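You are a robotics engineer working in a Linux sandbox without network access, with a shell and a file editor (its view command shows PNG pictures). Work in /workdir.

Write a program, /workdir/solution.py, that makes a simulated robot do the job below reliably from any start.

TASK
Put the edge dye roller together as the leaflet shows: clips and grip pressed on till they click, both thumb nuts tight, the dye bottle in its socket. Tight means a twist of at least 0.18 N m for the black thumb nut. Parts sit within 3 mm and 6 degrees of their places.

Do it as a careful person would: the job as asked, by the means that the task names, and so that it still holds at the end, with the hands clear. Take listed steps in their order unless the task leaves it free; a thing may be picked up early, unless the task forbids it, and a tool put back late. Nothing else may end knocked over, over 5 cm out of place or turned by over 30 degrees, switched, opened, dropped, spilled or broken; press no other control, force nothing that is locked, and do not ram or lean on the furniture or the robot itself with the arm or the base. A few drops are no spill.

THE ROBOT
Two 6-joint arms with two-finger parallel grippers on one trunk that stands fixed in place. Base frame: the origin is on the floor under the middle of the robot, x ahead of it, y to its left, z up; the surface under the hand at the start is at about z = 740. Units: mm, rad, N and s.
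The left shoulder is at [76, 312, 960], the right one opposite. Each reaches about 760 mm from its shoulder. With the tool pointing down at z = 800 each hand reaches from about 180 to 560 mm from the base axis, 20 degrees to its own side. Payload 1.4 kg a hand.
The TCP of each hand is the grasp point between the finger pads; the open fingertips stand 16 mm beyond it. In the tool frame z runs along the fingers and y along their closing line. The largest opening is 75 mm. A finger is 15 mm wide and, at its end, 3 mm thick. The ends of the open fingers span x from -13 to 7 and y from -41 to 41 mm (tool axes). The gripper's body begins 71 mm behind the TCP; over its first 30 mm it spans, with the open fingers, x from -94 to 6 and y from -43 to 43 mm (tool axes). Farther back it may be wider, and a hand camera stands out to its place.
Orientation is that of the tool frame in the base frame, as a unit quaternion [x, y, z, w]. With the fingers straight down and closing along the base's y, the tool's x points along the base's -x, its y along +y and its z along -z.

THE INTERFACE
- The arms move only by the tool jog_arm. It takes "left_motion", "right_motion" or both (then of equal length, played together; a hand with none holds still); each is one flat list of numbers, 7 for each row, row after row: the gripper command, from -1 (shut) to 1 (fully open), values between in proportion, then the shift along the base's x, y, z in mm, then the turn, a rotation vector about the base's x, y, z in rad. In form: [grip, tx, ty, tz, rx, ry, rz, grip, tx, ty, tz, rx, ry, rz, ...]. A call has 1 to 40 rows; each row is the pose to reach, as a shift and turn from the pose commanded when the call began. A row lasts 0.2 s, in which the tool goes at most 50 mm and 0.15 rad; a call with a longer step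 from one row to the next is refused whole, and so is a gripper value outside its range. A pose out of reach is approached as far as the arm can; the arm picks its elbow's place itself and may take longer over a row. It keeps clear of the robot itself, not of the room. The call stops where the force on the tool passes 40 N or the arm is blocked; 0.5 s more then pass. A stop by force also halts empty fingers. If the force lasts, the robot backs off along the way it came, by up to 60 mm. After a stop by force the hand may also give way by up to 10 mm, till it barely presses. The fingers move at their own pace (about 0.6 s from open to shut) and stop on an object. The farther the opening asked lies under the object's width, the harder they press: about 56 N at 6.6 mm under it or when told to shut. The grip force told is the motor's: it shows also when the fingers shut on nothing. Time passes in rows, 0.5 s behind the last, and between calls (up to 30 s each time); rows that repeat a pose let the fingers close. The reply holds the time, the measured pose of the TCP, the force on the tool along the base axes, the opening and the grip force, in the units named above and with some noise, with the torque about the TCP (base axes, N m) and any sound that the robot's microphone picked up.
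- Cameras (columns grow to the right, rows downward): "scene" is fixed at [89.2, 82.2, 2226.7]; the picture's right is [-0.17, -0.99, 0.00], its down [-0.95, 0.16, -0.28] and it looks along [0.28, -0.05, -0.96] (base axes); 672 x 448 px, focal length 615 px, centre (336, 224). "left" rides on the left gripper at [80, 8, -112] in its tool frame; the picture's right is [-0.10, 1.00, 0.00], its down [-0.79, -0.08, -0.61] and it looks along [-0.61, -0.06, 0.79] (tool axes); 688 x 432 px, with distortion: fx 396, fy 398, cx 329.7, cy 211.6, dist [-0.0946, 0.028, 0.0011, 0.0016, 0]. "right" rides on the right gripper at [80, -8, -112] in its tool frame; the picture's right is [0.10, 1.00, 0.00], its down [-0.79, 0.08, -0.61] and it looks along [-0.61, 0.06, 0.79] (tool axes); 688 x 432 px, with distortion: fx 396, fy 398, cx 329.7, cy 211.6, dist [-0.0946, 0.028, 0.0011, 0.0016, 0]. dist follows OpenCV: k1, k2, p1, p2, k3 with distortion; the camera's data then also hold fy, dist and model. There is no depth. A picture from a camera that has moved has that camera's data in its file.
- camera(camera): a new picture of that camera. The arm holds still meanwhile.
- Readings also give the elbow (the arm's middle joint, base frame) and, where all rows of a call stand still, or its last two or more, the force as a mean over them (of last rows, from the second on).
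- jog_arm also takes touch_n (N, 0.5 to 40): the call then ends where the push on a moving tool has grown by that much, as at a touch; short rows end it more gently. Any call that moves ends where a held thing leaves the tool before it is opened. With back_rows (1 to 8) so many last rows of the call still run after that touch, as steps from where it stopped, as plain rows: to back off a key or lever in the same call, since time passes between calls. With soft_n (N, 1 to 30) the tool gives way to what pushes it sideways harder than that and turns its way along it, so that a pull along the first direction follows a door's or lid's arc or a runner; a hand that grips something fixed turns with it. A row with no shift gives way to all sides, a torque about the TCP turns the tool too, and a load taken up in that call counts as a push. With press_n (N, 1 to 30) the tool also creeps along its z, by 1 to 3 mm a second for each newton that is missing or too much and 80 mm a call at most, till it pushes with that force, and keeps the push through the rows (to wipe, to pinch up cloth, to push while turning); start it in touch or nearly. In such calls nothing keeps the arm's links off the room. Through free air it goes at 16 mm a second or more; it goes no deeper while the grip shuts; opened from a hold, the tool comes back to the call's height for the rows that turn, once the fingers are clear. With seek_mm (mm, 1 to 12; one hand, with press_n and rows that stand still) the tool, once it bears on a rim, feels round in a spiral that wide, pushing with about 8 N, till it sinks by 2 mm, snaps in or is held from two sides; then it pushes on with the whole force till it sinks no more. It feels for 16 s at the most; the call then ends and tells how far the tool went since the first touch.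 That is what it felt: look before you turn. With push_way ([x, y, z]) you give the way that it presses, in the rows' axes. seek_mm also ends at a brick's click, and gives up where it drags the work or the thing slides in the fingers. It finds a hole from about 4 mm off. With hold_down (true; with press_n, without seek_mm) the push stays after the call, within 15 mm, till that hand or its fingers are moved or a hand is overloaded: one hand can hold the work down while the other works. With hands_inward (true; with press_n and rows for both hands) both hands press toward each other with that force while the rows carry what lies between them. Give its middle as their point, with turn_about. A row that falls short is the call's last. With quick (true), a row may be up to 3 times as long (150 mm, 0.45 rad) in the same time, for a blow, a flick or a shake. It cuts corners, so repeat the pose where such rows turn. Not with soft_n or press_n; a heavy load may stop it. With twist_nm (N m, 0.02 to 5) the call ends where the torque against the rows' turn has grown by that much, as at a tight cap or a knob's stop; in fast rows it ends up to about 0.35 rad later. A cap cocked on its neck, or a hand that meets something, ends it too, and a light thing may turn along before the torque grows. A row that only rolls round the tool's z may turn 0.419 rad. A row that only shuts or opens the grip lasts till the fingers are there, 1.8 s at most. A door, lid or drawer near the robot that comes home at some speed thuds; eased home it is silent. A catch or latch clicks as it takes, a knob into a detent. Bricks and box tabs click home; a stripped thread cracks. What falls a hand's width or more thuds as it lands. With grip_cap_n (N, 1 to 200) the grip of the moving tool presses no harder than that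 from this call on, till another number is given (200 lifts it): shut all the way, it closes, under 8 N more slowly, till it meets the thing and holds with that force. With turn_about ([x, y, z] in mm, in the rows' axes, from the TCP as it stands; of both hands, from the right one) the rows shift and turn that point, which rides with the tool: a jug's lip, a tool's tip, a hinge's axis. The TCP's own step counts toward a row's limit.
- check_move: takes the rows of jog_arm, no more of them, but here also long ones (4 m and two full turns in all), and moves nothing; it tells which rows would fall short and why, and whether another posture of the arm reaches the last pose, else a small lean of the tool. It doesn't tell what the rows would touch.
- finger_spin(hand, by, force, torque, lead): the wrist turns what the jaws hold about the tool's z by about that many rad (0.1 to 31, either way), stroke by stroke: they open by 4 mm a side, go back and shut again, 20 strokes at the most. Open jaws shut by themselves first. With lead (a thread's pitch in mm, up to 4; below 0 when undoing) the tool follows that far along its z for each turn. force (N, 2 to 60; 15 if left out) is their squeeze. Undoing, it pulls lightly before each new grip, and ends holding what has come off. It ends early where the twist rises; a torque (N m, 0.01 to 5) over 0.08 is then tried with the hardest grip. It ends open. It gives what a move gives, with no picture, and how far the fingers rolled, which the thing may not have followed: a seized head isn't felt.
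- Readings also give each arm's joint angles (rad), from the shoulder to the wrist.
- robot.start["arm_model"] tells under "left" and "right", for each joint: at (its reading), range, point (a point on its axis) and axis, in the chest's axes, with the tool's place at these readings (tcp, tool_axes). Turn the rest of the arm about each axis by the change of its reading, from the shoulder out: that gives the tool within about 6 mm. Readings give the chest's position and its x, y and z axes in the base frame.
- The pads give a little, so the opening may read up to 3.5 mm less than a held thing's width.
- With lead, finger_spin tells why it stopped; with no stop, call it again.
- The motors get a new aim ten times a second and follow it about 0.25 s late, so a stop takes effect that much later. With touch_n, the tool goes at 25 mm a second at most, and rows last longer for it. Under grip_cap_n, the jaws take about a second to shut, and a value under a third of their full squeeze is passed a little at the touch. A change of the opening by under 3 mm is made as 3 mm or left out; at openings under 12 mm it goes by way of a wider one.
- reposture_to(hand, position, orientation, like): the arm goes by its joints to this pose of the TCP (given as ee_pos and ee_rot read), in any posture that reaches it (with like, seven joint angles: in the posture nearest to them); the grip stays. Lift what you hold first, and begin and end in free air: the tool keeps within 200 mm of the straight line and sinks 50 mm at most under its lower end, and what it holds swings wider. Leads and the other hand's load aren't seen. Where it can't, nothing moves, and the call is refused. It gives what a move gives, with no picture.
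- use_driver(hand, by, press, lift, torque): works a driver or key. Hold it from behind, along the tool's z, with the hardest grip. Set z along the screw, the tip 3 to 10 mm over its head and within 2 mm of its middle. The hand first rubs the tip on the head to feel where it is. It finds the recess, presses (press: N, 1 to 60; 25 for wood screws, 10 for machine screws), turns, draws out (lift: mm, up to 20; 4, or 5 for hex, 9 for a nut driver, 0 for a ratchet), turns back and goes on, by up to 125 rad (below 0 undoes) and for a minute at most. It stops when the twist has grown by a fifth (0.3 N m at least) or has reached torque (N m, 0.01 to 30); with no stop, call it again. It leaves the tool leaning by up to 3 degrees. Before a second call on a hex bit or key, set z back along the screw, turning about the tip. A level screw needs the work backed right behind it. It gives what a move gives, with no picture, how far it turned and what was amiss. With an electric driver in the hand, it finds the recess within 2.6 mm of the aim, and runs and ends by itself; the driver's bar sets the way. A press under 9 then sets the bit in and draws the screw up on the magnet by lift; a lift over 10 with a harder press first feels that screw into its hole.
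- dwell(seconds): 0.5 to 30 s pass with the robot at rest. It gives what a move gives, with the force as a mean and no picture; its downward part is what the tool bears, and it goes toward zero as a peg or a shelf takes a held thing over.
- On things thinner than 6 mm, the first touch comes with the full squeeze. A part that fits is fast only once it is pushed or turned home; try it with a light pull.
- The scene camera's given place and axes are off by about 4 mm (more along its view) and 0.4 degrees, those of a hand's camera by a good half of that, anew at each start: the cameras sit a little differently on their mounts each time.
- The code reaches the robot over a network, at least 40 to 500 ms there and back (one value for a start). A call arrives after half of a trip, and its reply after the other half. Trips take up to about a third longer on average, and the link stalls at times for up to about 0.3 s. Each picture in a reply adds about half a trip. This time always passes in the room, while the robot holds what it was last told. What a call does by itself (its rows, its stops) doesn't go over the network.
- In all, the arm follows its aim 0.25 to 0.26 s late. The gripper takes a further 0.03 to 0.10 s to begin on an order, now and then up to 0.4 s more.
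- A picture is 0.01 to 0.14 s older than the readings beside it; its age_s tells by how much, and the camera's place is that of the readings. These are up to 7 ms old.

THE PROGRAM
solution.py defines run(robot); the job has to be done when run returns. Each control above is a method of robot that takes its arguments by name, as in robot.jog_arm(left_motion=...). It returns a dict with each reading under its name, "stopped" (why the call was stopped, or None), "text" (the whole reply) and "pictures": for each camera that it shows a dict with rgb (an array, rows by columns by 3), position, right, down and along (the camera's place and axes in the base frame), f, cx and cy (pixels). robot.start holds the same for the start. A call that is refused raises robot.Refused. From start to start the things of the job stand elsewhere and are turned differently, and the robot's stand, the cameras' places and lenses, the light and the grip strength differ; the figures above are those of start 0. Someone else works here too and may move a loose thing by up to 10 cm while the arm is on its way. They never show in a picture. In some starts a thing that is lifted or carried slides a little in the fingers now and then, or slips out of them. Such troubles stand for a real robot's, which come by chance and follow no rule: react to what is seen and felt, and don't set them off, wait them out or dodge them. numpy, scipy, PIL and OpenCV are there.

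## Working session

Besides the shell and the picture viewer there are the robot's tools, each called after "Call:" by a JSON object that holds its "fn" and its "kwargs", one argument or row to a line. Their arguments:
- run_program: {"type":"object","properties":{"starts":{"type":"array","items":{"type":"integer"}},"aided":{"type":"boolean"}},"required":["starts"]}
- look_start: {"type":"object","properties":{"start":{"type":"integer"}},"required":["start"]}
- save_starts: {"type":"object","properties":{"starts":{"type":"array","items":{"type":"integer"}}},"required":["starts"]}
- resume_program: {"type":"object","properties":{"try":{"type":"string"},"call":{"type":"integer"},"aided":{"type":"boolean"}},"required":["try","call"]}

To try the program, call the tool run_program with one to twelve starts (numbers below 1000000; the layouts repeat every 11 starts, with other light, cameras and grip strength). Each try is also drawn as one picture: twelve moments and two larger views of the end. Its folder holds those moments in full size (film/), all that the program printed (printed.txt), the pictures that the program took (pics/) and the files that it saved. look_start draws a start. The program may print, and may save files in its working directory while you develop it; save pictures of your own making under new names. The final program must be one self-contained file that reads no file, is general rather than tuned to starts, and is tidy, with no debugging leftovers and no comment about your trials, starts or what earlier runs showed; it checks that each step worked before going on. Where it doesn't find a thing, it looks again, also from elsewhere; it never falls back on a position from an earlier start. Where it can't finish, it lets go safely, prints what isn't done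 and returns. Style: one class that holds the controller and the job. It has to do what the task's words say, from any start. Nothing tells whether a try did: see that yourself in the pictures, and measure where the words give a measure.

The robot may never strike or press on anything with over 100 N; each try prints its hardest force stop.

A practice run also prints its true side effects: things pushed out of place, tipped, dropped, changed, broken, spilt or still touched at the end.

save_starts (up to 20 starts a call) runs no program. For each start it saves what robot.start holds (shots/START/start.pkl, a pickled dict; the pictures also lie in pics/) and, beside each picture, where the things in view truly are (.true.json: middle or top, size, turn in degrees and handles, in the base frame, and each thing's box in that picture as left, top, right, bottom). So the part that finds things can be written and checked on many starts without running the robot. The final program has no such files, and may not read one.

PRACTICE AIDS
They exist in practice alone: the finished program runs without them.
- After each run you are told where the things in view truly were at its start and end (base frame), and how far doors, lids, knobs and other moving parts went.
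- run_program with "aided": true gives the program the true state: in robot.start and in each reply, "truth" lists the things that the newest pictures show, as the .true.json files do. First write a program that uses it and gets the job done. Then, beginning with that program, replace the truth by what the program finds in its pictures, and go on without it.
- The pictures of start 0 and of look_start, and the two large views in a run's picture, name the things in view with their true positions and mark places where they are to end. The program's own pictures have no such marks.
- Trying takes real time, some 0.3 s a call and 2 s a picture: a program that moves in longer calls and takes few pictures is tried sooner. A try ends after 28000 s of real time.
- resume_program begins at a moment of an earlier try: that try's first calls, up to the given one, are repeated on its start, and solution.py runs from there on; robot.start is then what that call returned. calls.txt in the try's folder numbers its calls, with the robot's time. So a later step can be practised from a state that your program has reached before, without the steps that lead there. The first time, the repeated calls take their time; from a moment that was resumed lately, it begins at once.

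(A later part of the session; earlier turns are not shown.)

```bash
cd /workdir; sed -n 641,960p src/e_job.py
```

```text
    def expect(self, arm, thing, least):
        """Measures a standing part, searching wider if need be; gives it up if it isn't there."""
        view = self.look(arm, thing)
        if thing.agreement < SURE:
            self.search_wider(view, thing, doubt(4, 1.5, 1.5, 4))
        if thing.agreement < least:
            self.lose(thing, 'is not where it was')

    def opening_round(self, thing, tool, width, least):
        """How far to open the fingers round a width of a part: well clear of it, where there is room."""
        maps = self.maps(thing)
        openings = [min(width + 2 * each, WIDEST) for each in (12, 9, least)]
        return next((each for each in openings if clearance(maps, tool[None], skin(each))[0] > 2), openings[-1])

    def close_in(self, arm, thing, grasp, width):
        """Brings the open fingers to a pose, given in a standing part's frame, round a width of it."""
        arm.asked = WIDEST
        self.stand_off(arm, self.over(thing, thing.pose @ grasp))
        self.loosen(thing, doubt(1.5, 0.3, 0.5, 1.5) * (thing.seat is None))
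        self.expect(arm, thing, SEEN)
        arm.asked = self.opening_round(thing, thing.pose @ grasp, width, PICK_GAP)
        self.travel(arm, self.over(thing, thing.pose @ grasp))
        self.settle(arm, self.over(thing, thing.pose @ grasp), within=1.5)
        self.expect(arm, thing, GONE)
        self.creep(arm, thing.pose @ grasp)
        for _ in range(3):
            self.look(arm, thing)
            if norm(gap(self.tool(arm), thing.pose @ grasp) * (1, 1, 1, 40, 40, 40)) < 1.7:
                break
            self.settle(arm, thing.pose @ grasp)

    def slide_doubt(self, thing, slide, twist):
        """The covariance of a held part's pose after it may have slid in the pads, mostly the way it is loaded."""
        carried = lever(thing.pose[:3, 3] - (0, 0, 9))
        spread = np.diag(np.r_[0.3 * slide, 0.2 + slide / 20, 0.3 * slide,
                               rad((0.3 + twist / 12, twist, 0.3 + twist / 12))] ** 2)
        ways = np.array([Z, self.way_in(thing.sort)]) @ self.tool(thing.arm)[:3, :3] * (slide, 0, slide)
        spread[:3, :3] += ways.T @ ways / 2
        return carried @ spread @ carried.T

    def take_hold(self, arm, thing, pinch):
        """Shuts the fingers, which squares the part to the pads as far as the opening shows it."""
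        pose, thing.origin = inv(self.tool(arm)) @ thing.pose, thing.pose
        point, axis = carry(pose, pinch.point), pose[:3, :3] @ pinch.axis
        squaring = rotvec(swing(axis, Y * np.sign(axis[1])))
        self.open_to(arm, 0)
        if not max(pinch.width - 4.5, 0.5) < arm.opening < pinch.width + 2 + 16 * norm(squaring):
            self.lose(thing, 'was missed')
        unsure = squaring * (0.5 if arm.opening > pinch.width + 0.3 else 0.1)
        R = rot(squaring - unsure) @ pose[:3, :3]
        thing.pose, thing.arm, thing.best = frame(point * (1, 0, 1) - R @ pinch.point, R), arm, 0.0
        arm.load, arm.width = thing, arm.opening
        unsure = lever(-R @ pinch.point) @ np.r_[ORIGIN, unsure]
        shift = 0.5 + thing.sort.radius / 40 + norm(unsure[3:]) * 8
        self.tie(thing, self.riding(None, None), self.slide_doubt(thing, 0.5, 2.0) + np.outer(unsure, unsure)
                 + np.diag(np.square([shift, 0.3, shift, *rad([0.5] * 3)])))

    def check_hold(self, thing, *wanted, slide=1.0):
        """Measures a held part, and what lies beyond it; searches wider if it shows worse than it did."""
        self.loosen(thing, self.slide_doubt(thing, slide, 1.5 * slide))
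        view = self.look(thing.arm, thing, *wanted)
        if thing.agreement < max(SEEN, thing.best - 0.1):
            self.search_wider(view, thing, self.slide_doubt(thing, 5, 12))
        thing.best = max(thing.best - 0.04, thing.agreement)

    def draw_out(self, thing):
        """Takes a held part straight out of the seat that it is at, or else straight up."""
        sort = thing.sort
        at_seat = any(self.is_at(thing, seat, sort.entry + 4) for seat in range(len(sort.seats)))
        self.creep(thing.arm, shifted(self.tool(thing.arm), 22 * (-self.way_in(sort) if at_seat else Z)))

    def grip(self, move):
        thing, pinch = move.thing, move.grasp.pinch
        thing.pose = thing.pose @ move.spin
        self.close_in(move.arm, thing, move.grasp.pose @ move.skew, pinch.width + 6 * norm(rotvec(move.skew)))
        self.take_hold(move.arm, thing, pinch)

    def pick(self, move):
        self.grip(move)
        self.draw_out(move.thing)
        self.check_hold(move.thing)

    def unload(self, thing):
        """Counts a held part as standing where it is."""
        arm = thing.arm
        rows = self.riding(self.pose_of(thing), arm) + self.relative(arm, thing)
        thing.pose, thing.arm, arm.load = self.pose_of(thing), None, None
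        self.tie(thing, rows, doubt(0.8, 0.8, 1.2, 1.2))

    def let_go(self, arm, thing):
        """Takes the push off, opens the fingers and draws them away from a part."""
        if thing.arm:
            self.unload(thing)
        tool = self.tool(arm)
        if arm.asked == 0:
            self.send(arm, line_to(arm.aim, self.command_for(arm, tool), 15))
            self.open_to(arm, self.opening_round(thing, tool, arm.opening + 1, RELEASE_GAP))
        self.creep(arm, within_reach(arm.shoulder, self.over(thing, tool)))
        self.stand_off(arm, self.planned(arm), 35)
        self.open_to(arm, WIDEST)

    def touch_down(self, thing):
        """Lowers a held part till it bears on something, and leaves it there to be found anew."""
        arm = thing.arm
        for _ in range(30):
            before = self.tool(arm)[2, 3]
            self.creep(arm, shifted(self.planned(arm), -6 * Z), pace=2)
            if self.tool(arm)[2, 3] - self.planned(arm)[2, 3] > 3.5 and before - self.tool(arm)[2, 3] < 3:
                break
        self.let_go(arm, thing)
        self.hints[thing.sort.name] = [thing.pose]
        self.forget(thing)

    def set_down(self, thing, goal):
        arm = thing.arm
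        self.travel(arm, self.raised(arm, shifted(goal @ inv(thing.pose), 20 * Z)))
        self.check_hold(thing, slide=2)
        self.settle(arm, self.raised(arm, goal @ inv(thing.pose)), within=2)
        self.touch_down(thing)

    def put_aside(self, thing):
        """Brings a part, held or not, to a free place on the table."""
        if thing.arm:
            self.draw_out(thing)
            self.check_hold(thing, slide=3)
        move = self.plan(thing, 0, aside=True)
        if not thing.arm:
            if move is None:
                raise RuntimeError(f'the {thing.sort.name} cannot be reached')
            self.pick(move)
        self.set_down(thing, move.goal if move else thing.origin)

    def best_hook(self, thing, arm):
        """Where the shut fingers can get behind a part, and the pull from there; None if there is no such place."""
        middle, points, others = carry(thing.pose, thing.sort.middle), skin(0), self.maps(thing)
        azimuth, floor = heading(middle - arm.shoulder), lowest(thing.sort.form, thing.pose)
        hooks = []
        for veer in (0, -30, 30, -60, 60):
            way = turn(Z, azimuth + veer) @ -X
            passage = np.array([shifted(thing.pose, way * RAKE * s + 4 * Z) for s in (0.4, 0.7, 1)])
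            if not clearance(others, passage, thing.sort.form.rows[:, 0]).all():
                continue
            for pitch, roll, behind in product(range(10, 66, 5), range(-90, 91, 45), range(6, 70, 3)):
                R = aimed(azimuth, pitch, roll)
                tip = middle - way * behind - R @ (-2, 0, FINGERTIP)
                pose = frame(np.r_[tip[:2], floor + 4.2 - (FINGER_SKIN * (1, 0, 1) @ R[2]).min() + 2 * abs(R[2, 1])], R)
                hooks.append((pose, way * RAKE, abs(veer) / 30 + behind / 10 + self.rng.uniform(0, self.setbacks / 2)))
        if not hooks:
            return None
        poses, pulls, costs = (np.array(each) for each in zip(*hooks))
        stations = [poses + np.pad(pulls[..., None] * s, ((0, 0), (0, 1), (3, 0))) for s in (0, 0.5, 1)]
        free = np.min([clearance(maps, each, points) for maps, each in zip((self.maps(), others, others), stations)], 0)
        room = np.min([self.room(arm, each) for each in stations], axis=0)
        costs = np.where((free > 1) & (room > 0.03), costs + 4 / np.maximum(free, 1) + 0.1 / np.abs(room), np.inf)
        return (poses[costs.argmin()], pulls[costs.argmin()]) if np.isfinite(costs.min()) else None

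    def rake(self, thing):
        """Draws a part that no hand can take a little nearer, and leaves it to be found anew."""
        arm = min(self.arms, key=lambda each: norm(thing.pose[:3, 3] - each.shoulder))
        hook = self.best_hook(thing, arm)
        if hook is None:
            self.lose(thing, 'cannot be brought to its place')
        pose, pull = inv(thing.pose) @ hook[0], hook[1]
        self.note('rake', thing, 0, arm.name, hook[0][:3, 2].round(2), hook[0][:3, 1].round(2), pull.round())
        arm.asked = WIDEST
        self.stand_off(arm, shifted(thing.pose @ pose, 25 * Z), 60)
        self.expect(arm, thing, SEEN)
        self.open_to(arm, 0)
        self.travel(arm, self.raised(arm, thing.pose @ pose))
        self.look(arm, thing)
        self.settle(arm, self.raised(arm, thing.pose @ pose))
        self.creep(arm, thing.pose @ pose)
        self.settle(arm, thing.pose @ pose, within=2)
        self.creep(arm, shifted(thing.pose @ pose, pull), pace=4)
        self.creep(arm, within_reach(arm.shoulder, shifted(thing.pose @ pose, 0.9 * pull + 40 * Z)), pace=5)
        self.hints[thing.sort.name] = [shifted(thing.pose, 0.9 * pull)]
        self.forget(thing)

    def back_off(self):
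        """Frees the empty hands after a mishap, and lifts them clear."""
        for arm in self.arms:
            if not arm.load and not arm.parked:
                if arm.asked < arm.opening - 0.5:
                    self.open_to(arm, arm.opening + 2 * PICK_GAP)
                self.rise(arm, 35)

    # ------------------------------------------------------------ fitting
    # The cameras bring a part to within a millimetre or two of its way in; the rest is done by touch.

    def entering(self, move, height, aside=ORIGIN, twist=0.0):
        """The tool pose that holds a part at some height before its seat."""
        sort = move.thing.sort
        return (self.seat_pose(sort, move.seat) @ frame(aside - height * sort.way, turn(sort.way, twist))
                @ move.end_spin @ inv(move.thing.pose))

    def check_aim(self, move, slide):
        self.check_hold(move.thing, self.base, *self.hosts(move.thing.sort, move.seat), slide=slide)

    def line_up(self, move):
        """Brings a held part just before its way in, keeping farther off while it is well to the side."""
        thing, arm, maps = move.thing, move.arm, self.maps()
        self.check_aim(move, slide=2)
        for attempt in range(5):
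            home = shifted(self.entering(move, thing.sort.stop + thing.sort.drop), 2.5 * Z)
            if self.room(arm, home) < -0.02 or not clearance(maps, home[None], skin(arm.opening))[0]:
                raise RuntimeError(f'the {thing.sort.name} lies badly in the fingers')
            far = norm(self.before_seat(thing, move.seat)[1]) > 5
            self.settle(arm, self.entering(move, thing.sort.entry + (14 if far else 6)), within=1.1)
            self.check_aim(move, slide=0.3)
            error = norm(np.r_[self.before_seat(thing, move.seat)[1], self.off_seat(thing, move.seat)[3:] * 40])
            if not far and error < max(1.5, attempt):
                self.note('lined up', thing, move.seat, attempt)
                return
        raise RuntimeError(f'the {thing.sort.name} cannot be lined up')

    def lower(self, move, aside):
        """Lets a part in by short steps till it bears on something; gives the height at which it does."""
        height = self.before_seat(move.thing, move.seat)[0]
        for _ in range(8):
            push = 0.4 * self.way_in(move.thing.sort) * (height < move.thing.sort.entry - 2)
            self.creep(move.arm, self.entering(move, height - 5, aside), pace=1.5, push=push)
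            before, height = height, self.before_seat(move.thing, move.seat)[0]
            self.note('lower', move.thing, move.seat)
            if height > before - 1.5 or height < -5:
                break
        return height

    def peck(self, move, level, aim, twist, force):
        """Lifts a part off the rim that it rests on, shifts it and bears down again."""
        way, aside = self.way_in(move.thing.sort), self.before_seat(move.thing, move.seat)[1]
        self.rock_through(move.arm, (self.entering(move, level + 1.5, aside), ORIGIN, 3),
                          (self.entering(move, level + 1.5, aim, twist), ORIGIN, 3),
                          (self.entering(move, level, aim, twist), 0.4 * way, 3),
                          (self.entering(move, level - 0.5, aim, twist), force * way, 4))
        self.note('peck', move.thing, move.seat, aim.round(1), float(force))

    def is_caught(self, move, level):
        """Whether a part, moved to and fro under a light push, is held from both sides."""
        sort, ends = move.thing.sort, []
        aside = self.before_seat(move.thing, move.seat)[1] * (0, 1, 1)
        for side in SIDES:
            self.rock_through(move.arm, (self.entering(move, level, aside + 6 * side * X), 0.8 * self.way_in(sort), 7))
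            ends.append(self.before_seat(move.thing, move.seat)[1][0])
        self.rock_through(move.arm, (self.entering(move, level, aside + np.mean(ends) * X), 0.8 * self.way_in(sort), 4))
        self.note('wiggle', move.thing, move.seat, np.round(ends, 1), float(ends[1] - ends[0]))
        return ends[1] - ends[0] < 2 * sort.slack[0] + 4

    def feel_in(self, move, mistrust):
        """Lets a lined-up part in; where it lands on a rim, tries the likeliest places round about.

        mistrust: how far off the camera may be about the part's distance, the more the smaller it is."""
        thing, sort = move.thing, move.thing.sort
        across = np.array([X, np.cross(sort.way, X)])
        takes = np.exp(-0.5 * np.square((PECKS[:, None] - PECKS) / sort.slack).sum(axis=2))
        ray = unit(carry(inv(self.base.pose), [self.pose_of(thing)[:3, 3], self.camera_of(move.arm)[:3, 3]]).T @ (1, -1))
        blind = across @ ray * mistrust / sort.radius
        odds = np.exp(-0.5 * (PECKS @ inv(1.5 ** 2 * np.eye(2) + np.outer(blind, blind)) * PECKS).sum(axis=1))
        level, drift, deep = np.inf, ORIGIN, sort.stop + sort.drop + 5
        for step in range(15):
            height, aside = self.before_seat(thing, move.seat)
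            if height < level - 1.3 or height < deep - 0.5 < level:
                level = self.lower(move, aside * (step > 0))
                if level < deep and (sort not in (TROUGH, CLIP, NUT) or self.is_caught(move, level)):
                    here = self.entering(move, *self.before_seat(thing, move.seat))
                    self.rock_through(move.arm, (here, 3 * self.way_in(sort), 6), (here, 0.5 * self.way_in(sort), 4))
                    self.note('in', thing, move.seat, step)
                    return True
                continue
            level = min(level, height)
            odds *= 1 - 0.9 * takes[norm(PECKS - across @ aside, axis=1).argmin()]
            aim = PECKS[(takes @ odds).argmax()] @ across
            self.peck(move, level, aim - drift, 0.5 * (step % 3 - 1), 3.5 if level < sort.entry - 5 else 2)
            drift = np.clip(drift + 0.4 * (self.before_seat(thing, move.seat)[1] - aim), -3, 3)
        return False

    def slide(self, arm, length):
        """Shifts what the fingers hold along the base's y, pushing harder while it lags."""
        way, force = self.base.pose[:3, 1], 0.0
        goal = shifted(self.tool(arm), way * length)
        for _ in range(9):
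            self.rock_through(arm, (goal, way * force, 4), (goal, way * force, 2), (goal, ORIGIN, 3))
            left = (goal - self.tool(arm))[:3, 3] @ way
            self.note('slide', None, 0, float(length), float(force), float(left))
            if abs(left) < 0.7:
                break
            force = np.clip(force * (force * left > 0) + 0.3 * left + 0.2 * np.sign(left), -7, 7)

    def bring_midway(self, move):
        """Slides a part that is in its slot to the middle of its play along the base's y."""
        for _ in range(3):
            self.check_aim(move, slide=1)
            off = self.before_seat(move.thing, move.seat)[1][1]
            if abs(off) < 1:
                break
            self.slide(move.arm, -off)

    def press(self, move):
        """Pushes a part on, harder each time; tells whether it was heard to snap."""
        thing, arm = move.thing, move.arm
        for force in thing.sort.press:
            here, push = self.tool(arm), force * self.way_in(thing.sort)
            self.rock_through(arm, (here, push, 9), (here, push, 3), (here, ORIGIN, 5))
            self.note('press', thing, move.seat, force)
            if any(sound in words for words in self.heard for sound in ('snap', 'click')):
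                return True
        return False

    def insert(self, move):
        thing, sort = move.thing, move.thing.sort
        self.travel(move.arm, self.raised(move.arm, self.entering(move, sort.entry + 20)))
        for mistrust in (40, 110):
            self.line_up(move)
            self.heard = []
            if self.feel_in(move, mistrust):
                if sort in (WIPER, CLIP):
                    self.bring_midway(move)
                if not sort.press or self.press(move):
                    return
            self.draw_out(thing)
        raise RuntimeError(f'the {sort.name} does not go in')
```

```bash
cd /workdir; sed -n 961,1170p src/e_job.py; cat dev/wrap.py; cat dev/sub.py
```

```text
    def count_in(self, thing, seat):
        """Takes a part as fitted; it and those before it may have come to lie anywhere within their play."""
        thing.seat, self.setbacks = seat, 0
        for each in self.things:
            if each.seat is not None:
                sort, due = each.sort, self.base.pose @ each.sort.seats[each.seat]
                each.pose = nudged(each.pose, -misplacement(sort, each.pose, due) * (1, 1, sort is not NUT, 1, 1, 1))
                self.tie(each, self.riding(each.pose, self.base), sort.play)

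    def sits(self, view, thing, seat):
        """Whether a picture shows a part in its seat as well as anywhere near it; if so, it counts as fitted."""
        sort = thing.sort
        free = self.measure(view, thing)
        height = np.clip(self.before_seat(thing, seat)[0], 0, sort.stop)
        pose = shifted(nudged(thing.pose, -self.off_seat(thing, seat)), -height * self.way_in(sort))
        rows = self.riding(pose, self.base) - self.riding(pose, view.arm)
        fit = align(view.picture, self.camera_of(view.arm), sort.form, pose, sort.play + rows @ self.spread @ rows.T,
                    self.around(view.arm, thing), self.rng)
        self.note('released', thing, seat, f'{free:.2f}', f'{fit.agreement:.2f}' if fit else None, fit and misplacement(sort, fit.pose, pose)[:3].round(1))
        if not fit or fit.agreement < max(SEEN - 0.05, free - 0.05):
            return False
        off = np.abs(misplacement(sort, fit.pose, pose)[:3])
        if (off > (2.5, 1.9 if sort is WIPER else 2.8, 3.5 if sort is NUT else 1.5)).any():
            return False
        self.count_in(thing, seat)
        self.measure(view, thing)
        return True

    def centre(self, wiper):
        """Sees that the pressing has left the wiper midway between the cheeks, and slides it back if not."""
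        wiper.finished = True
        for _ in range(3):
            self.loosen(wiper, np.diag(np.square(np.r_[2.5 * Y, ORIGIN])))
            for side in (0, 1):
                self.go_and_look(carry(wiper.pose, WIPER.middle), self.base, wiper, away=200, side=side)
            self.note('centre', wiper, 0, wiper.agreement, float(np.sqrt(np.diag(self.spread)[wiper.slot][1])))
            move = abs(self.before_seat(wiper, 0)[1][1]) > 1.8 and self.plan(wiper, 0)
            if not move or move.seat is None:
                return
            self.grip(move)
            self.bring_midway(move)
            self.unload(wiper)
            self.let_go(move.arm, wiper)
            self.count_in(wiper, 0)

    # ------------------------------------------------------------ the nuts

    def best_stroke(self, nut):
        """The arm and grasp that allow a long and easy turn of a nut, with that turn's first angle and its length."""
        grasps = [g for g in grasps_of(NUT) if g.pinch is NUT.pinches[0]]
        costs = self.grasp_costs(NUT, grasps, [self.seat_pose(NUT, nut.seat)], self.maps(nut), RELEASE_GAP + 1, 8)[0]
        best = (np.inf,)
        for count in range(2, 14):
            worst = np.max([np.roll(costs, k, axis=2) for k in range(count + 1)], axis=0)
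            best = min(best, (worst.min() - 6 * np.log(count), *np.unravel_index(worst.argmin(), worst.shape), count))
        if not np.isfinite(best[0]):
            raise RuntimeError('the nut cannot be turned')
        _, a, g, first, count = best
        return self.arms[a], grasps[g], first * 15, count * 15

    def tighten(self, nut):
        """Screws a nut down, stroke by stroke, till a firm twist stops two of them, the second at once."""
        arm, grasp, first, sweep = self.best_stroke(nut)
        self.note('strokes', nut, nut.seat, arm.name, first, sweep, angle(grasp.pose[:3, 2], -Z))
        nut.pose = frame(nut.pose[:3, 3], self.base.pose[:3, :3] @ turn(Z, first))
        self.close_in(arm, nut, grasp.pose, grasp.pinch.width)
        turned, stops, lag = 0.0, 0, ORIGIN
        wide = grasp.pinch.width + 2 * RELEASE_GAP + 2
        for stroke in range(3600 // sweep):
            upright = frame(nut.pose[:3, 3], self.base.pose[:3, :3])
            angles = np.arange(0, 31, 2) if stops else np.r_[0, sweep * eased(rad(sweep) * 300, 42)]
            path = [upright @ frame(R=turn(Z, first - a)) @ grasp.pose for a in angles]
            self.open_to(arm, 0, [self.command_for(arm, pose, -Z) for pose in path[1:]], twist_nm=FIRM_TWIST)
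            stops = stops + 1 if 'torque' in self.halt else 0
            if abs(arm.opening - grasp.pinch.width) > 4:
                raise RuntimeError('the fingers have come off the nut')
            done = int(np.argmin([distance(self.tool(arm), pose) for pose in path]))
            turned += angles[done]
            self.note('stroke', nut, nut.seat, stroke, stops, float(turned), arm.torque, arm.force, gap(self.tool(arm), path[done])[:3].round(1))
            if stops == 2:
                break
            nut.pose = shifted(nut.pose, -Z * np.clip(self.before_seat(nut, nut.seat)[0], 0, angles[done] / 360))
            self.open_to(arm, wide, [self.command_for(arm, shifted(pose, -lag)) for pose in path[done::-1]])
            lag = np.clip(lag + 0.6 * gap(self.tool(arm), path[0])[:3], -5, 5)
            if stroke % 4 == 0:
                self.loosen(nut, doubt(0, 0.7, 0, 0))
                self.look(arm, self.base, nut)
        else:
            self.lose(nut, 'does not get tight')
        self.open_to(arm, wide)
        self.let_go(arm, nut)
        self.loosen(nut, doubt(0.3, 1.5, 0.5, 0))
        self.look(arm, self.base, nut)
        self.note('tight', nut, nut.seat, float(turned), nut.agreement)
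        if turned < 4 * 360 and self.before_seat(nut, nut.seat)[0] > 4:
            raise RuntimeError('the nut binds above its seat')
        nut.finished = True

    # ------------------------------------------------------------ the order of the work

    def make_room(self, thing, seat):
        """Puts aside a loose part that keeps the hands from another one, or else draws that one nearer."""
        ends = (thing.pose, self.seat_pose(thing.sort, seat))
        others = [(min(norm((other.pose - end)[:3, 3]) for end in ends), other)
                  for sort in LOOSE for other in self.loose(sort) if other is not thing]
        for away, other in sorted(others, key=lambda pair: pair[0]):
            if away < 250 and self.plan(thing, seat, without=other):
                return self.put_aside(other)
        self.rake(thing)

    def install(self, sort):
        """Brings a part of a sort to a free seat, or to the table where it has to be taken another way."""
        taken = {thing.seat for thing in self.known(sort)}
        pairs = [(thing, seat) for thing in self.loose(sort) for seat in range(len(sort.seats)) if seat not in taken]
        for thing, seat in pairs:
            if not sort.press and self.is_at(thing, seat, sort.stop + 4):
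                view = self.go_and_look(carry(thing.pose, sort.middle), self.base, away=210, side=1, but=thing)
                if self.sits(view, thing, seat):
                    return
        moves = [move for move in (self.plan(*pair) for pair in pairs) if move]
        if not moves:
            return self.make_room(*pairs[0])
        move = min(moves, key=lambda m: m.cost)
        thing = move.thing
        self.pick(move)
        if move.seat is None:
            return self.set_down(thing, move.goal)
        self.insert(move)
        self.unload(thing)
        if sort.press:
            self.count_in(thing, move.seat)
        self.let_go(move.arm, thing)
        if not sort.press and not self.sits(self.look(move.arm, self.base, but=thing), thing, move.seat):
            raise RuntimeError(f'the {sort.name} does not seem to sit')

    def lies_on_base(self, thing):
        corners = carry(inv(self.base.pose) @ thing.pose, thing.sort.form.corners)
        return (np.abs(corners[:, :2]) < (82, 102)).all(axis=1).any()

    def gets_hemmed_in(self, thing):
        """Whether a loose part will be much harder to take once the plate and the fence are on."""
        if thing.sort not in LOOSE or self.setbacks > 2 or norm((thing.pose - self.base.pose)[:2, 3]) > 200:
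            return False
        coming = [(sort.form, self.base.pose @ sort.seats[0]) for sort in (PLATE, FENCE)]
        now, later = (self.first_grasps(thing, grasps_of(thing.sort), height_maps(self.standing(thing) + more))[0].min()
                      for more in ([], coming))
        return later > now + 4

    def next_chore(self):
        """What the state of the work calls for first, as words, a method and its subject; None when all is done."""
        for arm in self.arms:
            if arm.load:
                return f'put the {arm.load.sort.name} down', self.put_aside, arm.load
        for sort in FIXTURES + LOOSE + STEPS:
            if len(self.known(sort)) < max(1, len(sort.seats)):
                return f'find the {sort.name}', self.find, sort
        for nut in self.known(NUT):
            if nut.seat is not None and not nut.finished:
                return 'tighten the nut', self.tighten, nut
        to_fit = [sort for sort in STEPS if self.loose(sort)]
        if to_fit[:1] == [PLATE] and not self.known(WIPER)[0].finished:
            return 'centre the wiper', self.centre, self.known(WIPER)[0]
        for sort in to_fit[1:]:
            for thing in self.loose(sort):
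                if self.lies_on_base(thing) or to_fit[0] is PLATE and self.gets_hemmed_in(thing):
                    return f'move the {sort.name} out of the way', self.put_aside, thing
        return (f'fit the {to_fit[0].name}', self.install, to_fit[0]) if to_fit else None

    def work(self):
        """Does chore after chore, and takes each up anew after a mishap, till all is done or one won't succeed."""
        effort = Counter()
        while (chore := self.next_chore()) and effort[chore[0]] < PATIENCE:
            words, method, subject = chore
            self.note(words, None, 0)
            effort[words] += 1
            try:
                method(subject)
            except (RuntimeError, self.robot.Refused) as mishap:
                print(f'While trying to {words}: {mishap}.')
                self.note('MISHAP', None, 0, mishap)
                effort[words] += 5 if method == self.find else 1
                self.setbacks += 1
                self.back_off()
        if chore:
            left = [sort.name for sort in STEPS
                    if sum(t.seat is not None and (t.finished or sort is not NUT) for t in self.known(sort)) < len(sort.seats)]
            print(f'Could not {chore[0]}. Not done: {", ".join(left)}.')
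        self.stand_clear()

    def stand_clear(self):
        for arm in sorted(self.arms, key=lambda each: each.load is None):
            try:
                if arm.load:
                    self.touch_down(arm.load)
                self.park(arm)
            except (RuntimeError, self.robot.Refused) as mishap:
                print(f'While clearing the hands: {mishap}.')


def run(robot):
    Job(robot).work()
"""dev wrapper: logging, snapshots, resume"""
exec(open('/workdir/dev/env.py').read())
import io,copy,traceback
KINDS={k.name:k for k in FIXTURES+STEPS}
class P(pickle.Pickler):
    def persistent_id(s,o):
        if isinstance(o,Record) and hasattr(o,'spins') and KINDS.get(o.name) is o: return o.name
class U(pickle.Unpickler):
    def persistent_load(s,n): return KINDS[n]
def dumps(o):
    b=io.BytesIO(); P(b).dump(o); return b.getvalue()
def loads(b): return U(io.BytesIO(b)).load()
class Spy:
    def __init__(s,r,n=0): s.r=r; s.n=n; s.start=r.start; s.Refused=r.Refused; s.clock=r.start.get('clock',0); s.truth=r.start.get('truth'); s.job=None
    def __getattr__(s,name):
        def f(**k):
            if s.job is not None: s.job.snapshot()
            s.n+=1; r=getattr(s.r,name)(**k); s.clock=r.get('clock',s.clock); s.truth=r.get('truth',s.truth)
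            if name=='camera' and s.job is not None:
                p=r['pictures'][k['camera']]; pickle.dump((dict(p,rgb=cv2.imencode('.png',p['rgb'],[cv2.IMWRITE_PNG_COMPRESSION,1])[1]),k['camera']),open(f'st/p{s.n}.pkl','wb'))
            if name!='camera':
                x=[l for l in r['text'].split('\n') if l and not l.startswith(('left_','right_','chest','clock','left joints','right joints','stops so far'))]
                if x: s.job.log('   !!',' / '.join(x)[:330])
                pickle.dump((s.n,name,k,{a:b for a,b in r.items() if a not in('pictures','truth')}),s.job.mvf); s.job.mvf.flush()
            return r
        return f
SKIP=('robot','logf','mvf','overview','reply','t0')
def fmt(v,d=1): return '('+' '.join(f'{x:.{d}f}' for x in np.ravel(v))+')'
def tw(t): return fmt(t[:3])+fmt(np.degrees(t[3:]))
def pf(M): return fmt(M[:3,3])+fmt(Rotation.from_matrix(M[:3,:3]).as_euler('ZYX',degrees=True))
class Dev(Job):
    def __init__(s,robot,state=None,n=0):
        s.logf=open('log.txt','w'); s.mvf=open('mv.pkl','wb'); os.makedirs('st',exist_ok=True); s.t0=time.process_time(); s.line=[]
        spy=Spy(robot,n)
        if state is None: Job.__init__(s,spy)
        else:
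            s.__dict__.update(loads(open(state,'rb').read())); s.robot=spy; s.overview=None; s.line=[]
        spy.job=s
    def log(s,*a):
        s.flush(); print(f'[{s.robot.n} {s.robot.clock:.0f}s]',*a,file=s.logf,flush=True)
    def flush(s):
        if s.line: l=s.line; s.line=[]; print('      ',' '.join(l),file=s.logf,flush=True)
    def snapshot(s):
        open(f'st/{s.robot.n}.pkl','wb').write(dumps({k:v for k,v in s.__dict__.items() if k not in SKIP}))
    def snap(s,arm):
        v=Job.snap(s,arm); s.flush(); s.line=[f'pic{s.robot.n} {arm.name[0]}']; return v
    def measure(s,view,thing,*k):
        def rel(): return inv(s.tool(view.arm))@s.pose_of(thing)
        a=rel(); r=Job.measure(s,view,thing,*k); d=in_axes(s.tool(view.arm))@gap(rel(),a)
        s.line.append(f'{thing.sort.name[:7]}:{r:.2f}{fmt(d[:3])}{np.degrees(norm(d[3:])):.1f}' ); return r
    def search_wider(s,view,thing,d):
        a=inv(s.tool(view.arm))@s.pose_of(thing); Job.search_wider(s,view,thing,d); d=in_axes(s.tool(view.arm))@gap(inv(s.tool(view.arm))@s.pose_of(thing),a)
        s.line.append(f'WIDE:{thing.agreement:.2f}{fmt(d[:3])}{np.degrees(norm(d[3:])):.1f}')
    def recognise(s,view,sort,spot,reach,*k):
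        f=Job.recognise(s,view,sort,spot,reach,*k)
        s.log('recognise',sort.name,fmt(spot,0),reach,*((f'{f.score:.2f}',pf(f.fit.pose),'askew'*int(f.own_doubt[2,2]>1)) if f else ())); return f
    def find(s,sort):
        Job.find(s,sort); t=s.known(sort)[-1]; s.log('FOUND',sort.name,pf(t.pose))
    def note(s,what,thing,seat,*x):
        x=[round(v,2) if isinstance(v,float) else v for v in x]
        if thing is None: return s.log(('== ' if not x else '')+what,*x)
        a=thing.arm; s.log(what,thing.sort.name,seat,tw(s.off_seat(thing,seat)),*x,*(('F',fmt(a.force),'lag',fmt(s.tool(a)[:3,3]-s.planned(a)[:3,3])) if a else ()))
    def pick(s,move):
        thing=move.thing; T=thing.pose@move.spin@move.grasp.pose@move.skew; G=move.goal@move.grasp.pose
        s.log('PICK',thing.sort.name,pf(thing.pose),move.arm.name,'seat',move.seat,f'cost {move.cost:.1f} w {move.grasp.pinch.width} skew {fmt(np.degrees(rotvec(move.skew)),0)} z',fmt(T[:3,2],2),'x',fmt(T[:3,0],2),'-> z',fmt(G[:3,2],2),'x',fmt(G[:3,0],2)); Job.pick(s,move)
        s.log('held',f'open {move.arm.opening}','vs plan',tw(gap(thing.pose@move.grasp.pose,np.eye(4))))
    def lose(s,thing,why):
        s.log('LOST',thing.sort.name,why); Job.lose(s,thing,why)
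    def go(s,fn,limit=2400):
        lib.watchdog(limit)
        try: fn()
        except BaseException: s.log(traceback.format_exc()); print(traceback.format_exc()[-700:])
        s.snapshot(); s.log('END cpu',round(time.process_time()-s.t0))
        for a in s.arms: s.log(a.name,'flaws',fmt(np.degrees(a.flaws[:6])))
def restore(run,n):
    """the job as it was after call n of a run (offline)"""
    j=Job.__new__(Job); j.__dict__.update(loads(open(f'/workdir/runs/{run}/st/{n}.pkl','rb').read())); return j
def picture(run,k):
    d=f'/workdir/runs/{run}'
    if os.path.exists(f'{d}/st/p{k}.pkl'):
        p,h=pickle.load(open(f'{d}/st/p{k}.pkl','rb')); p['rgb']=cv2.imdecode(p['rgb'],1); return p,h
    calls=[int(l.split()[0]) for l in open(d+'/calls.txt') if 'camera' in l]
    f=[x for x in sorted(glob.glob(d+'/pics/*.json')) if '/000_' not in x and 'true' not in x][calls.index(k)]; p=json.load(open(f)); p={a:(np.array(b) if isinstance(b,list) else b) for a,b in p.items()}
    p['rgb']=cv2.imread(f[:-5]+'.png')[:,:,::-1].copy(); return p,f[:-5].split('_')[-1]
def sub(f,a,b,n=1):
    f={'a':'a_geom','b':'b_parts','c':'c_arm','d':'d_see','e':'e_job'}.get(f,f); f=f if '/' in f else f'/workdir/src/{f}.py'
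    s=open(f).read(); assert s.count(a)==n,(a,s.count(a)); open(f,'w').write(s.replace(a,b))
```

```bash
cd /workdir; grep -v '^       pic' runs/019_start138/log.txt | grep -n -A200 'tighten' | cut -c1-200 | head -80; grep -h 'strokes' runs/019_start*/log.txt | cut -c1-150
```

```text
200:[432 820s] == tighten the nut
201-[432 820s] strokes nut 0 (-0.1 -0.1 5.9)(-0.5 0.0 -0.0) left 255 195 7.5
202-[441 844s] stroke nut 0 (-0.1 -0.0 6.0)(0.2 -0.1 0.0) 0 0 195.0 [0.05 0.15 0.04] [-3.1  2.3  0. ] [-0.7  0.3  0.8]
203-[444 858s] stroke nut 0 (-0.1 -0.0 5.6)(0.3 -0.1 0.0) 1 0 390.0 [ 0.   -0.03  0.07] [ 4.9 -3.6  0. ] [ 1.2  2.2 -2.2]
204-[446 872s] stroke nut 0 (-0.1 -0.0 5.1)(0.3 -0.1 0.0) 2 0 585.0 [-0.17 -0.5   0.03] [-1.7  1.3 -0.2] [ 0.5  2.  -0. ]
205-[448 885s] stroke nut 0 (-0.1 -0.0 4.5)(0.3 -0.1 0.0) 3 0 780.0 [-0.01 -0.01  0.05] [ 6.7 -3.1  1.1] [ 0.5  1.1 -0.2]
206-[450 898s] stroke nut 0 (-0.1 -0.0 4.0)(0.3 -0.1 0.0) 4 0 975.0 [ 0.04 -0.07  0.03] [-4.4  2.7  0.3] [ 0.   1.  -1.4]
207-[453 912s] stroke nut 0 (-0.1 -0.0 3.4)(0.3 -0.1 0.0) 5 0 1170.0 [0.09 0.03 0.09] [1.5 0.9 1.3] [0.2 1.4 0.8]
208-[455 925s] stroke nut 0 (-0.1 -0.0 2.9)(0.3 -0.1 0.0) 6 0 1365.0 [-0.15 -0.36  0.01] [-0.9 -0.3  1.6] [0.6 1.5 0. ]
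209-[457 938s] stroke nut 0 (-0.1 -0.0 2.3)(0.3 -0.1 0.0) 7 0 1560.0 [-0.13 -0.35  0.04] [ 1.2 -0.6  1.2] [0.5 1.3 0.2]
210-[459 951s] stroke nut 0 (-0.1 -0.0 1.8)(0.3 -0.1 0.0) 8 0 1755.0 [0.06 0.1  0.03] [ 0.9 -0.4  2.5] [0.4 1.6 0.1]
211-[462 964s] stroke nut 0 (-0.1 -0.0 1.3)(0.4 -0.1 0.0) 9 0 1950.0 [0.02 0.02 0.07] [-4.   1.7  0.1] [-0.1  1.1 -0.1]
212-[464 978s] stroke nut 0 (-0.1 -0.0 0.7)(0.4 -0.1 0.0) 10 0 2145.0 [-0.18 -0.55  0.04] [-0.6 -0.1  1.5] [0.2 1.1 0.2]
213-[466 988s]    !! stopped in row 10 (left hand): the torque grew by the amount asked; the commanded pose is now the measured one
214-[466 988s] stroke nut 0 (-0.1 -0.0 0.2)(0.4 -0.1 0.0) 11 1 2191.8 [-0.3  -0.06 -0.2 ] [ 3.6 -0.1  0.2] [-1.4 -0.8  1. ]
215-[468 993s]    !! stopped in row 5 (left hand): the torque grew by the amount asked; the commanded pose is now the measured one
216-[468 993s] stroke nut 0 (-0.1 -0.0 0.1)(0.4 -0.1 0.0) 12 2 2191.8 [-0.21 -0.31 -0.18] [ 2.4 -0.8  0.4] [-0.5 -1.  -1. ]
217-[473 999s] tight nut 0 (-0.3 0.1 0.2)(0.3 0.0 0.0) 2191.8 0.54
218-[473 999s] == fit the nut
219-[473 999s] PICK nut (683.0 115.1 739.8)(0.0 -0.2 0.0) left seat 1 cost 3.0 w 27 skew (0 0 0) z (0.61 -0.35 -0.71) x (-0.61 0.35 -0.71) -> z (0.61 -0.35 -0.71) x (-0.61 0.35 -0.71)
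220-[484 1018s] held open 26.2 vs plan (0.5 0.1 1.2)(0.0 0.0 0.0)
221-[488 1024s] lined up nut 1 (-0.9 -0.2 16.9)(-0.2 -0.0 -0.0) 0 F (-1.1 0.3 0.1) lag (-0.6 0.2 -0.4)
222-[489 1027s] lower nut 1 (0.4 -1.2 13.1)(-0.3 -0.1 -0.0) F (-3.3 2.1 -0.6) lag (0.3 -1.1 1.3)
223-[490 1029s] lower nut 1 (1.6 -1.2 10.9)(-0.3 -0.4 -0.0) F (1.5 -0.3 0.7) lag (1.4 -1.2 2.9)
224-[491 1030s] lower nut 1 (2.4 -2.9 11.4)(-0.3 -0.9 -0.0) F (5.4 -2.0 0.8) lag (2.0 -2.8 5.3)
225-[492 1034s] peck nut 1 (-0.1 -0.7 10.4)(-0.1 0.1 -0.0) [0. 0. 0.] 2.0 F (-2.0 1.1 2.0) lag (8.9 -4.4 14.1)
226-[493 1037s] lower nut 1 (1.9 -3.0 10.5)(-0.4 -0.7 -0.0) F (-5.1 3.0 0.1) lag (1.7 -2.2 5.0)
227-[496 1045s] wiggle nut 1 (2.2 -3.5 10.3)(-0.1 -0.2 -0.0) [-2.9  5. ] 7.88 F (-5.4 1.8 0.0) lag (4.6 -2.0 5.7)
228-[497 1048s] peck nut 1 (1.0 0.4 10.2)(-0.3 -0.2 -0.0) [-0.5  0.8  0. ] 2.0 F (-0.8 0.5 2.3) lag (10.4 -4.1 14.8)
229-[498 1052s] peck nut 1 (-1.9 0.6 10.2)(-0.1 0.1 -0.0) [-2.1  0.8  0. ] 2.0 F (0.2 -1.0 1.8) lag (9.2 -3.9 14.9)
230-[499 1056s] peck nut 1 (-0.9 0.3 10.4)(-0.0 0.3 0.0) [-0.4 -0.2  0. ] 2.0 F (0.1 -0.2 2.3) lag (8.6 -3.3 15.2)
231-[500 1060s] peck nut 1 (0.1 -2.0 10.3)(-0.1 -0.1 -0.0) [ 1. -1.  0.] 2.0 F (0.8 -0.2 2.8) lag (8.1 -4.6 15.1)
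232-[501 1064s] peck nut 1 (-1.0 2.0 6.2)(-0.1 -0.3 -0.0) [-2.2  2.8  0. ] 2.0 F (0.6 -0.6 -0.1) lag (10.1 -4.6 10.8)
233-[502 1067s] lower nut 1 (-0.6 1.8 6.1)(0.0 -0.2 -0.0) F (-3.6 2.1 2.2) lag (2.0 -0.9 7.8)
234-[505 1074s] wiggle nut 1 (-0.9 2.0 6.3)(0.1 0.3 0.0) [-1.1 -0.5] 0.53 F (1.1 0.1 2.4) lag (3.6 -1.4 6.0)
235-[506 1077s] in nut 1 (-0.3 2.5 6.5)(0.1 -0.2 -0.0) 8 F (-0.8 -0.2 -1.2) lag (2.7 -0.5 3.8)
236-[512 1084s] released nut 1 (-0.9 1.3 6.9)(-0.3 -0.8 -0.0) 0.62 0.62 [-0.2  0.8  0.5]
237-       nut:0.62(0.0 0.6 -0.6)0.7
238:[512 1084s] == tighten the nut
239-[512 1084s] strokes nut 1 (0.1 0.4 6.1)(-0.4 -0.6 -0.0) left 210 105 45.0
240-[524 1105s] stroke nut 1 (-0.0 0.3 6.0)(0.0 -0.1 -0.0) 0 0 105.0 [ 0.17  0.19 -0.03] [ 1.3 -0.7  0.2] [-12.6   4.2 -22.1]
241-[527 1114s] MISHAP the fingers have come off the nut
242-[528 1117s]    !! left hand out of reach, approached as far as the arm can: row 9 (row 9: the arm can't take that pose from this posture; short by 6.0 mm and 0.017 rad)
243:[528 1117s] == tighten the nut
244-[528 1117s] strokes nut 1 (-0.0 0.3 5.7)(0.1 -0.3 -0.0) left 210 105 45.0
245-[545 1147s] stroke nut 1 (-0.2 0.3 5.6)(-0.0 0.0 -0.0) 0 0 105.0 [ 0.17 -0.61  0.01] [-5.9  2.5 -0.1] [-19.3   7.4 -31.5]
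246-[548 1156s] MISHAP the fingers have come off the nut
247-[549 1157s]    !! left hand out of reach, approached as far as the arm can: row 3 (row 3: the arm can't take that pose from this posture; short by 6.0 mm and 0.017 rad)
248:[549 1157s] == tighten the nut
249-[549 1157s] strokes nut 1 (-0.2 0.3 5.5)(-0.0 -0.1 -0.0) left 210 105 45.0
250-[563 1182s] stroke nut 1 (-0.4 0.3 5.5)(-0.1 0.0 -0.0) 0 0 105.0 [0.06 0.03 0.03] [0.5 0.8 0.8] [ 0.9  1.9 -0.8]
251-[566 1192s] stroke nut 1 (-0.5 0.3 5.0)(-0.1 0.1 -0.0) 1 0 210.0 [0.12 0.26 0.11] [-6.7  0.7  1.5] [1.8 1.4 2.1]
252-[568 1201s] stroke nut 1 (-0.5 0.3 4.7)(-0.1 0.1 -0.0) 2 0 315.0 [ 0.15  0.35 -0.07] [ 9.6 -1.1  2.2] [-2.6 -0.7 -1.8]
253-[570 1210s] stroke nut 1 (-0.5 0.3 4.4)(-0.1 0.1 -0.0) 3 0 420.0 [-0.08  0.05  0.04] [-3.1  1.1  0.8] [-5.   2.8 -9.8]
254-[572 1219s] stroke nut 1 (-0.5 0.3 4.1)(-0.1 0.1 -0.0) 4 0 525.0 [0.01 0.28 0.05] [ 9.7 -0.8  2.3] [ 0.1  2.9 -1. ]
255-[575 1229s] stroke nut 1 (-0.5 0.3 3.9)(-0.1 0.1 -0.0) 5 0 630.0 [-0.11 -0.05  0.07] [-3.9  0.4  0.7] [-2.8  3.9 -5.7]
256-[577 1238s] stroke nut 1 (-0.5 0.3 3.6)(-0.1 0.1 -0.0) 6 0 735.0 [-0.19 -0.06  0.09] [-9.7  2.4 -0.2] [-3.8  2.  -7.5]
257-[579 1247s] stroke nut 1 (-0.5 0.3 3.3)(-0.1 0.1 -0.0) 7 0 840.0 [-0.05  0.03  0.07] [-1.8  1.2 -0.1] [ 0.8  2.4 -3. ]
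258-[581 1256s] stroke nut 1 (-0.5 0.3 3.0)(-0.1 0.1 -0.0) 8 0 945.0 [0.24 0.28 0.08] [ 9.7 -1.2  1.2] [-0.1  2.4 -2.5]
259-[584 1266s] stroke nut 1 (-0.5 0.2 2.6)(-0.1 0.1 -0.0) 9 0 1050.0 [-0.12 -0.05  0.05] [-5.9  1.4 -0.3] [ -4.7   2.8 -10.4]
260-[586 1275s] stroke nut 1 (-0.5 0.2 2.3)(-0.1 0.1 -0.0) 10 0 1155.0 [-0.16 -0.11  0.09] [-8.5  2.8  0. ] [-1.6  1.1 -3.4]
261-[588 1284s] stroke nut 1 (-0.5 0.2 2.0)(-0.1 0.1 -0.0) 11 0 1260.0 [-0.02  0.2   0.02] [-2.3 -0.7 -0.5] [-2.5  2.8 -6.8]
262-[590 1293s] stroke nut 1 (-0.5 0.2 1.7)(-0.1 0.1 -0.0) 12 0 1365.0 [ 0.05 -0.04  0.08] [-7.7  1.  -0.1] [ 0.3  3.3 -4.1]
263-[593 1303s] stroke nut 1 (-0.6 0.2 1.5)(-0.1 0.1 -0.0) 13 0 1470.0 [0.1  0.49 0.11] [ 3.  -2.9  1. ] [1.7 0.9 1. ]
264-[595 1314s] stroke nut 1 (-0.6 0.2 1.2)(-0.1 0.1 -0.0) 14 0 1575.0 [-0.12  0.07 -0.03] [-4.   1.   0.3] [-4.7  3.3 -8.7]
265-[597 1323s] stroke nut 1 (-0.6 0.2 0.9)(-0.1 0.1 -0.0) 15 0 1680.0 [0.15 0.54 0.07] [ 9.9 -1.8  3. ] [1.4 1.4 1.4]
266-[599 1333s] stroke nut 1 (-0.6 0.2 0.6)(-0.1 0.1 -0.0) 16 0 1785.0 [0.19 0.18 0.08] [ 8.  -1.   2.3] [ 0.   2.8 -2.9]
267-[602 1343s] stroke nut 1 (-0.6 0.2 0.4)(-0.1 0.1 0.0) 17 0 1890.0 [0.02 0.24 0.06] [-0.6 -0.4 -0.1] [ 1.5  0.8 -0.2]
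268-[604 1351s]    !! stopped in row 7 (left hand): the torque grew by the amount asked; the commanded pose is now the measured one
269-[604 1351s] stroke nut 1 (-0.6 0.2 0.1)(-0.1 0.1 0.0) 18 1 1912.5 [ 0.   -0.22 -0.16] [-3.6  1.7  0.3] [-0.3  1.7 -3.3]
270-[606 1355s]    !! stopped in row 4 (left hand): the torque grew by the amount asked; the commanded pose is now the measured one
271-[606 1355s] stroke nut 1 (-0.6 0.2 0.0)(-0.1 0.1 0.0) 19 2 1914.5 [ 0.08 -0.02  0.  ] [-2.   1.1  0. ] [4.5 4.  2.6]
272-[611 1361s] tight nut 1 (-0.7 0.4 0.7)(0.1 -0.3 -0.0) 1914.5 0.62
273-[611 1361s] == fit the bottle
274-[611 1361s] PICK bottle (292.1 136.9 756.1)(-151.4 -89.7 -117.8) left seat 0 cost 2.7 w 32 skew (0 0 0) z (-0.00 0.50 -0.86) x (-0.01 0.86 0.50) -> z (0.00 -0.87 -0.50) x (0.00 0.50 -0.87)
275-[622 1381s] held open 30.7 vs plan (-0.5 -0.1 1.2)(-0.1 -0.1 0.1)
276-[630 1397s] lined up bottle 0 (-0.9 0.7 21.1)(-0.2 0.5 0.0) 1 F (6.1 0.8 -1.8) lag (-0.1 0.7 -0.7)
277-[631 1399s] lower bottle 0 (-0.7 -0.1 16.3)(0.1 0.1 0.0) F (-0.8 0.9 -0.4) lag (-0.7 -0.2 0.2)
278-[632 1401s] lower bottle 0 (0.4 -0.9 12.2)(-0.1 -0.1 -0.0) F (-1.0 -0.2 -0.3) lag (0.3 -0.9 0.8)
279-[633 1403s] lower bottle 0 (0.2 0.5 6.1)(-0.0 0.3 0.0) F (5.2 0.6 -1.7) lag (1.0 -0.2 1.0)
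[483 1127s] strokes nut 0 (0.4 -0.2 5.8)(-1.0 -1.1 -0.0) right 315 195 7.5
[580 1444s] strokes nut 1 (0.0 -0.1 5.8)(0.2 -0.8 0.0) right 255 90 45.0
[502 996s] strokes nut 0 (0.2 0.4 5.3)(1.4 0.3 -0.0) right 300 195 0.0
[573 1222s] strokes nut 1 (-0.1 0.2 5.6)(0.2 0.2 -0.0) right 285 180 15.0
[480 1017s] strokes nut 0 (-0.2 -0.0 5.8)(-0.4 -0.4 -0.0) left 240 195 7.5
[546 1254s] strokes nut 1 (0.0 0.1 6.2)(-0.3 -0.7 -0.0) left 165 45 45.0
[398 758s] strokes nut 0 (-0.0 -0.0 6.2)(0.3 -0.4 -0.0) right 315 195 7.5
[481 1022s] strokes nut 1 (-0.0 -0.0 5.8)(0.1 -0.8 -0.0) right 240 75 45.0
[488 1158s] strokes nut 0 (0.2 0.1 7.0)(0.1 0.0 -0.0) right 315 195 7.5
[562 1437s] strokes nut 1 (-0.0 -0.2 5.6)(-0.7 0.2 0.0) right 255 90 45.0
[400 801s] strokes nut 0 (0.0 -0.0 6.0)(0.2 -0.4 -0.0) right 285 150 30.0
[484 1062s] strokes nut 1 (-0.1 0.0 6.3)(-0.3 -0.7 -0.0) right 240 75 45.0
[432 820s] strokes nut 0 (-0.1 -0.1 5.9)(-0.5 0.0 -0.0) left 255 195 7.5
[512 1084s] strokes nut 1 (0.1 0.4 6.1)(-0.4 -0.6 -0.0) left 210 105 45.0
[528 1117s] strokes nut 1 (-0.0 0.3 5.7)(0.1 -0.3 -0.0) left 210 105 45.0
[549 1157s] strokes nut 1 (-0.2 0.3 5.5)(-0.0 -0.1 -0.0) left 210 105 45.0
[605 1337s] strokes nut 0 (0.5 -0.2 6.0)(0.4 -0.5 -0.0) right 315 195 7.5
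[722 1668s] strokes nut 1 (0.7 0.1 4.9)(-0.5 -0.4 -0.0) right 240 75 37.5
[484 1008s] strokes nut 0 (0.0 0.4 5.3)(0.7 -0.9 -0.0) left 240 195 0.0
[579 1311s] strokes nut 1 (-0.1 0.1 6.2)(0.3 -0.1 -0.0) left 210 105 37.5
[405 811s] strokes nut 0 (0.1 0.2 5.8)(-0.4 -0.4 -0.0) left 270 195 0.0
[485 1060s] strokes nut 1 (0.4 0.4 5.9)(-0.1 -0.9 -0.0) left 255 165 15.0
```

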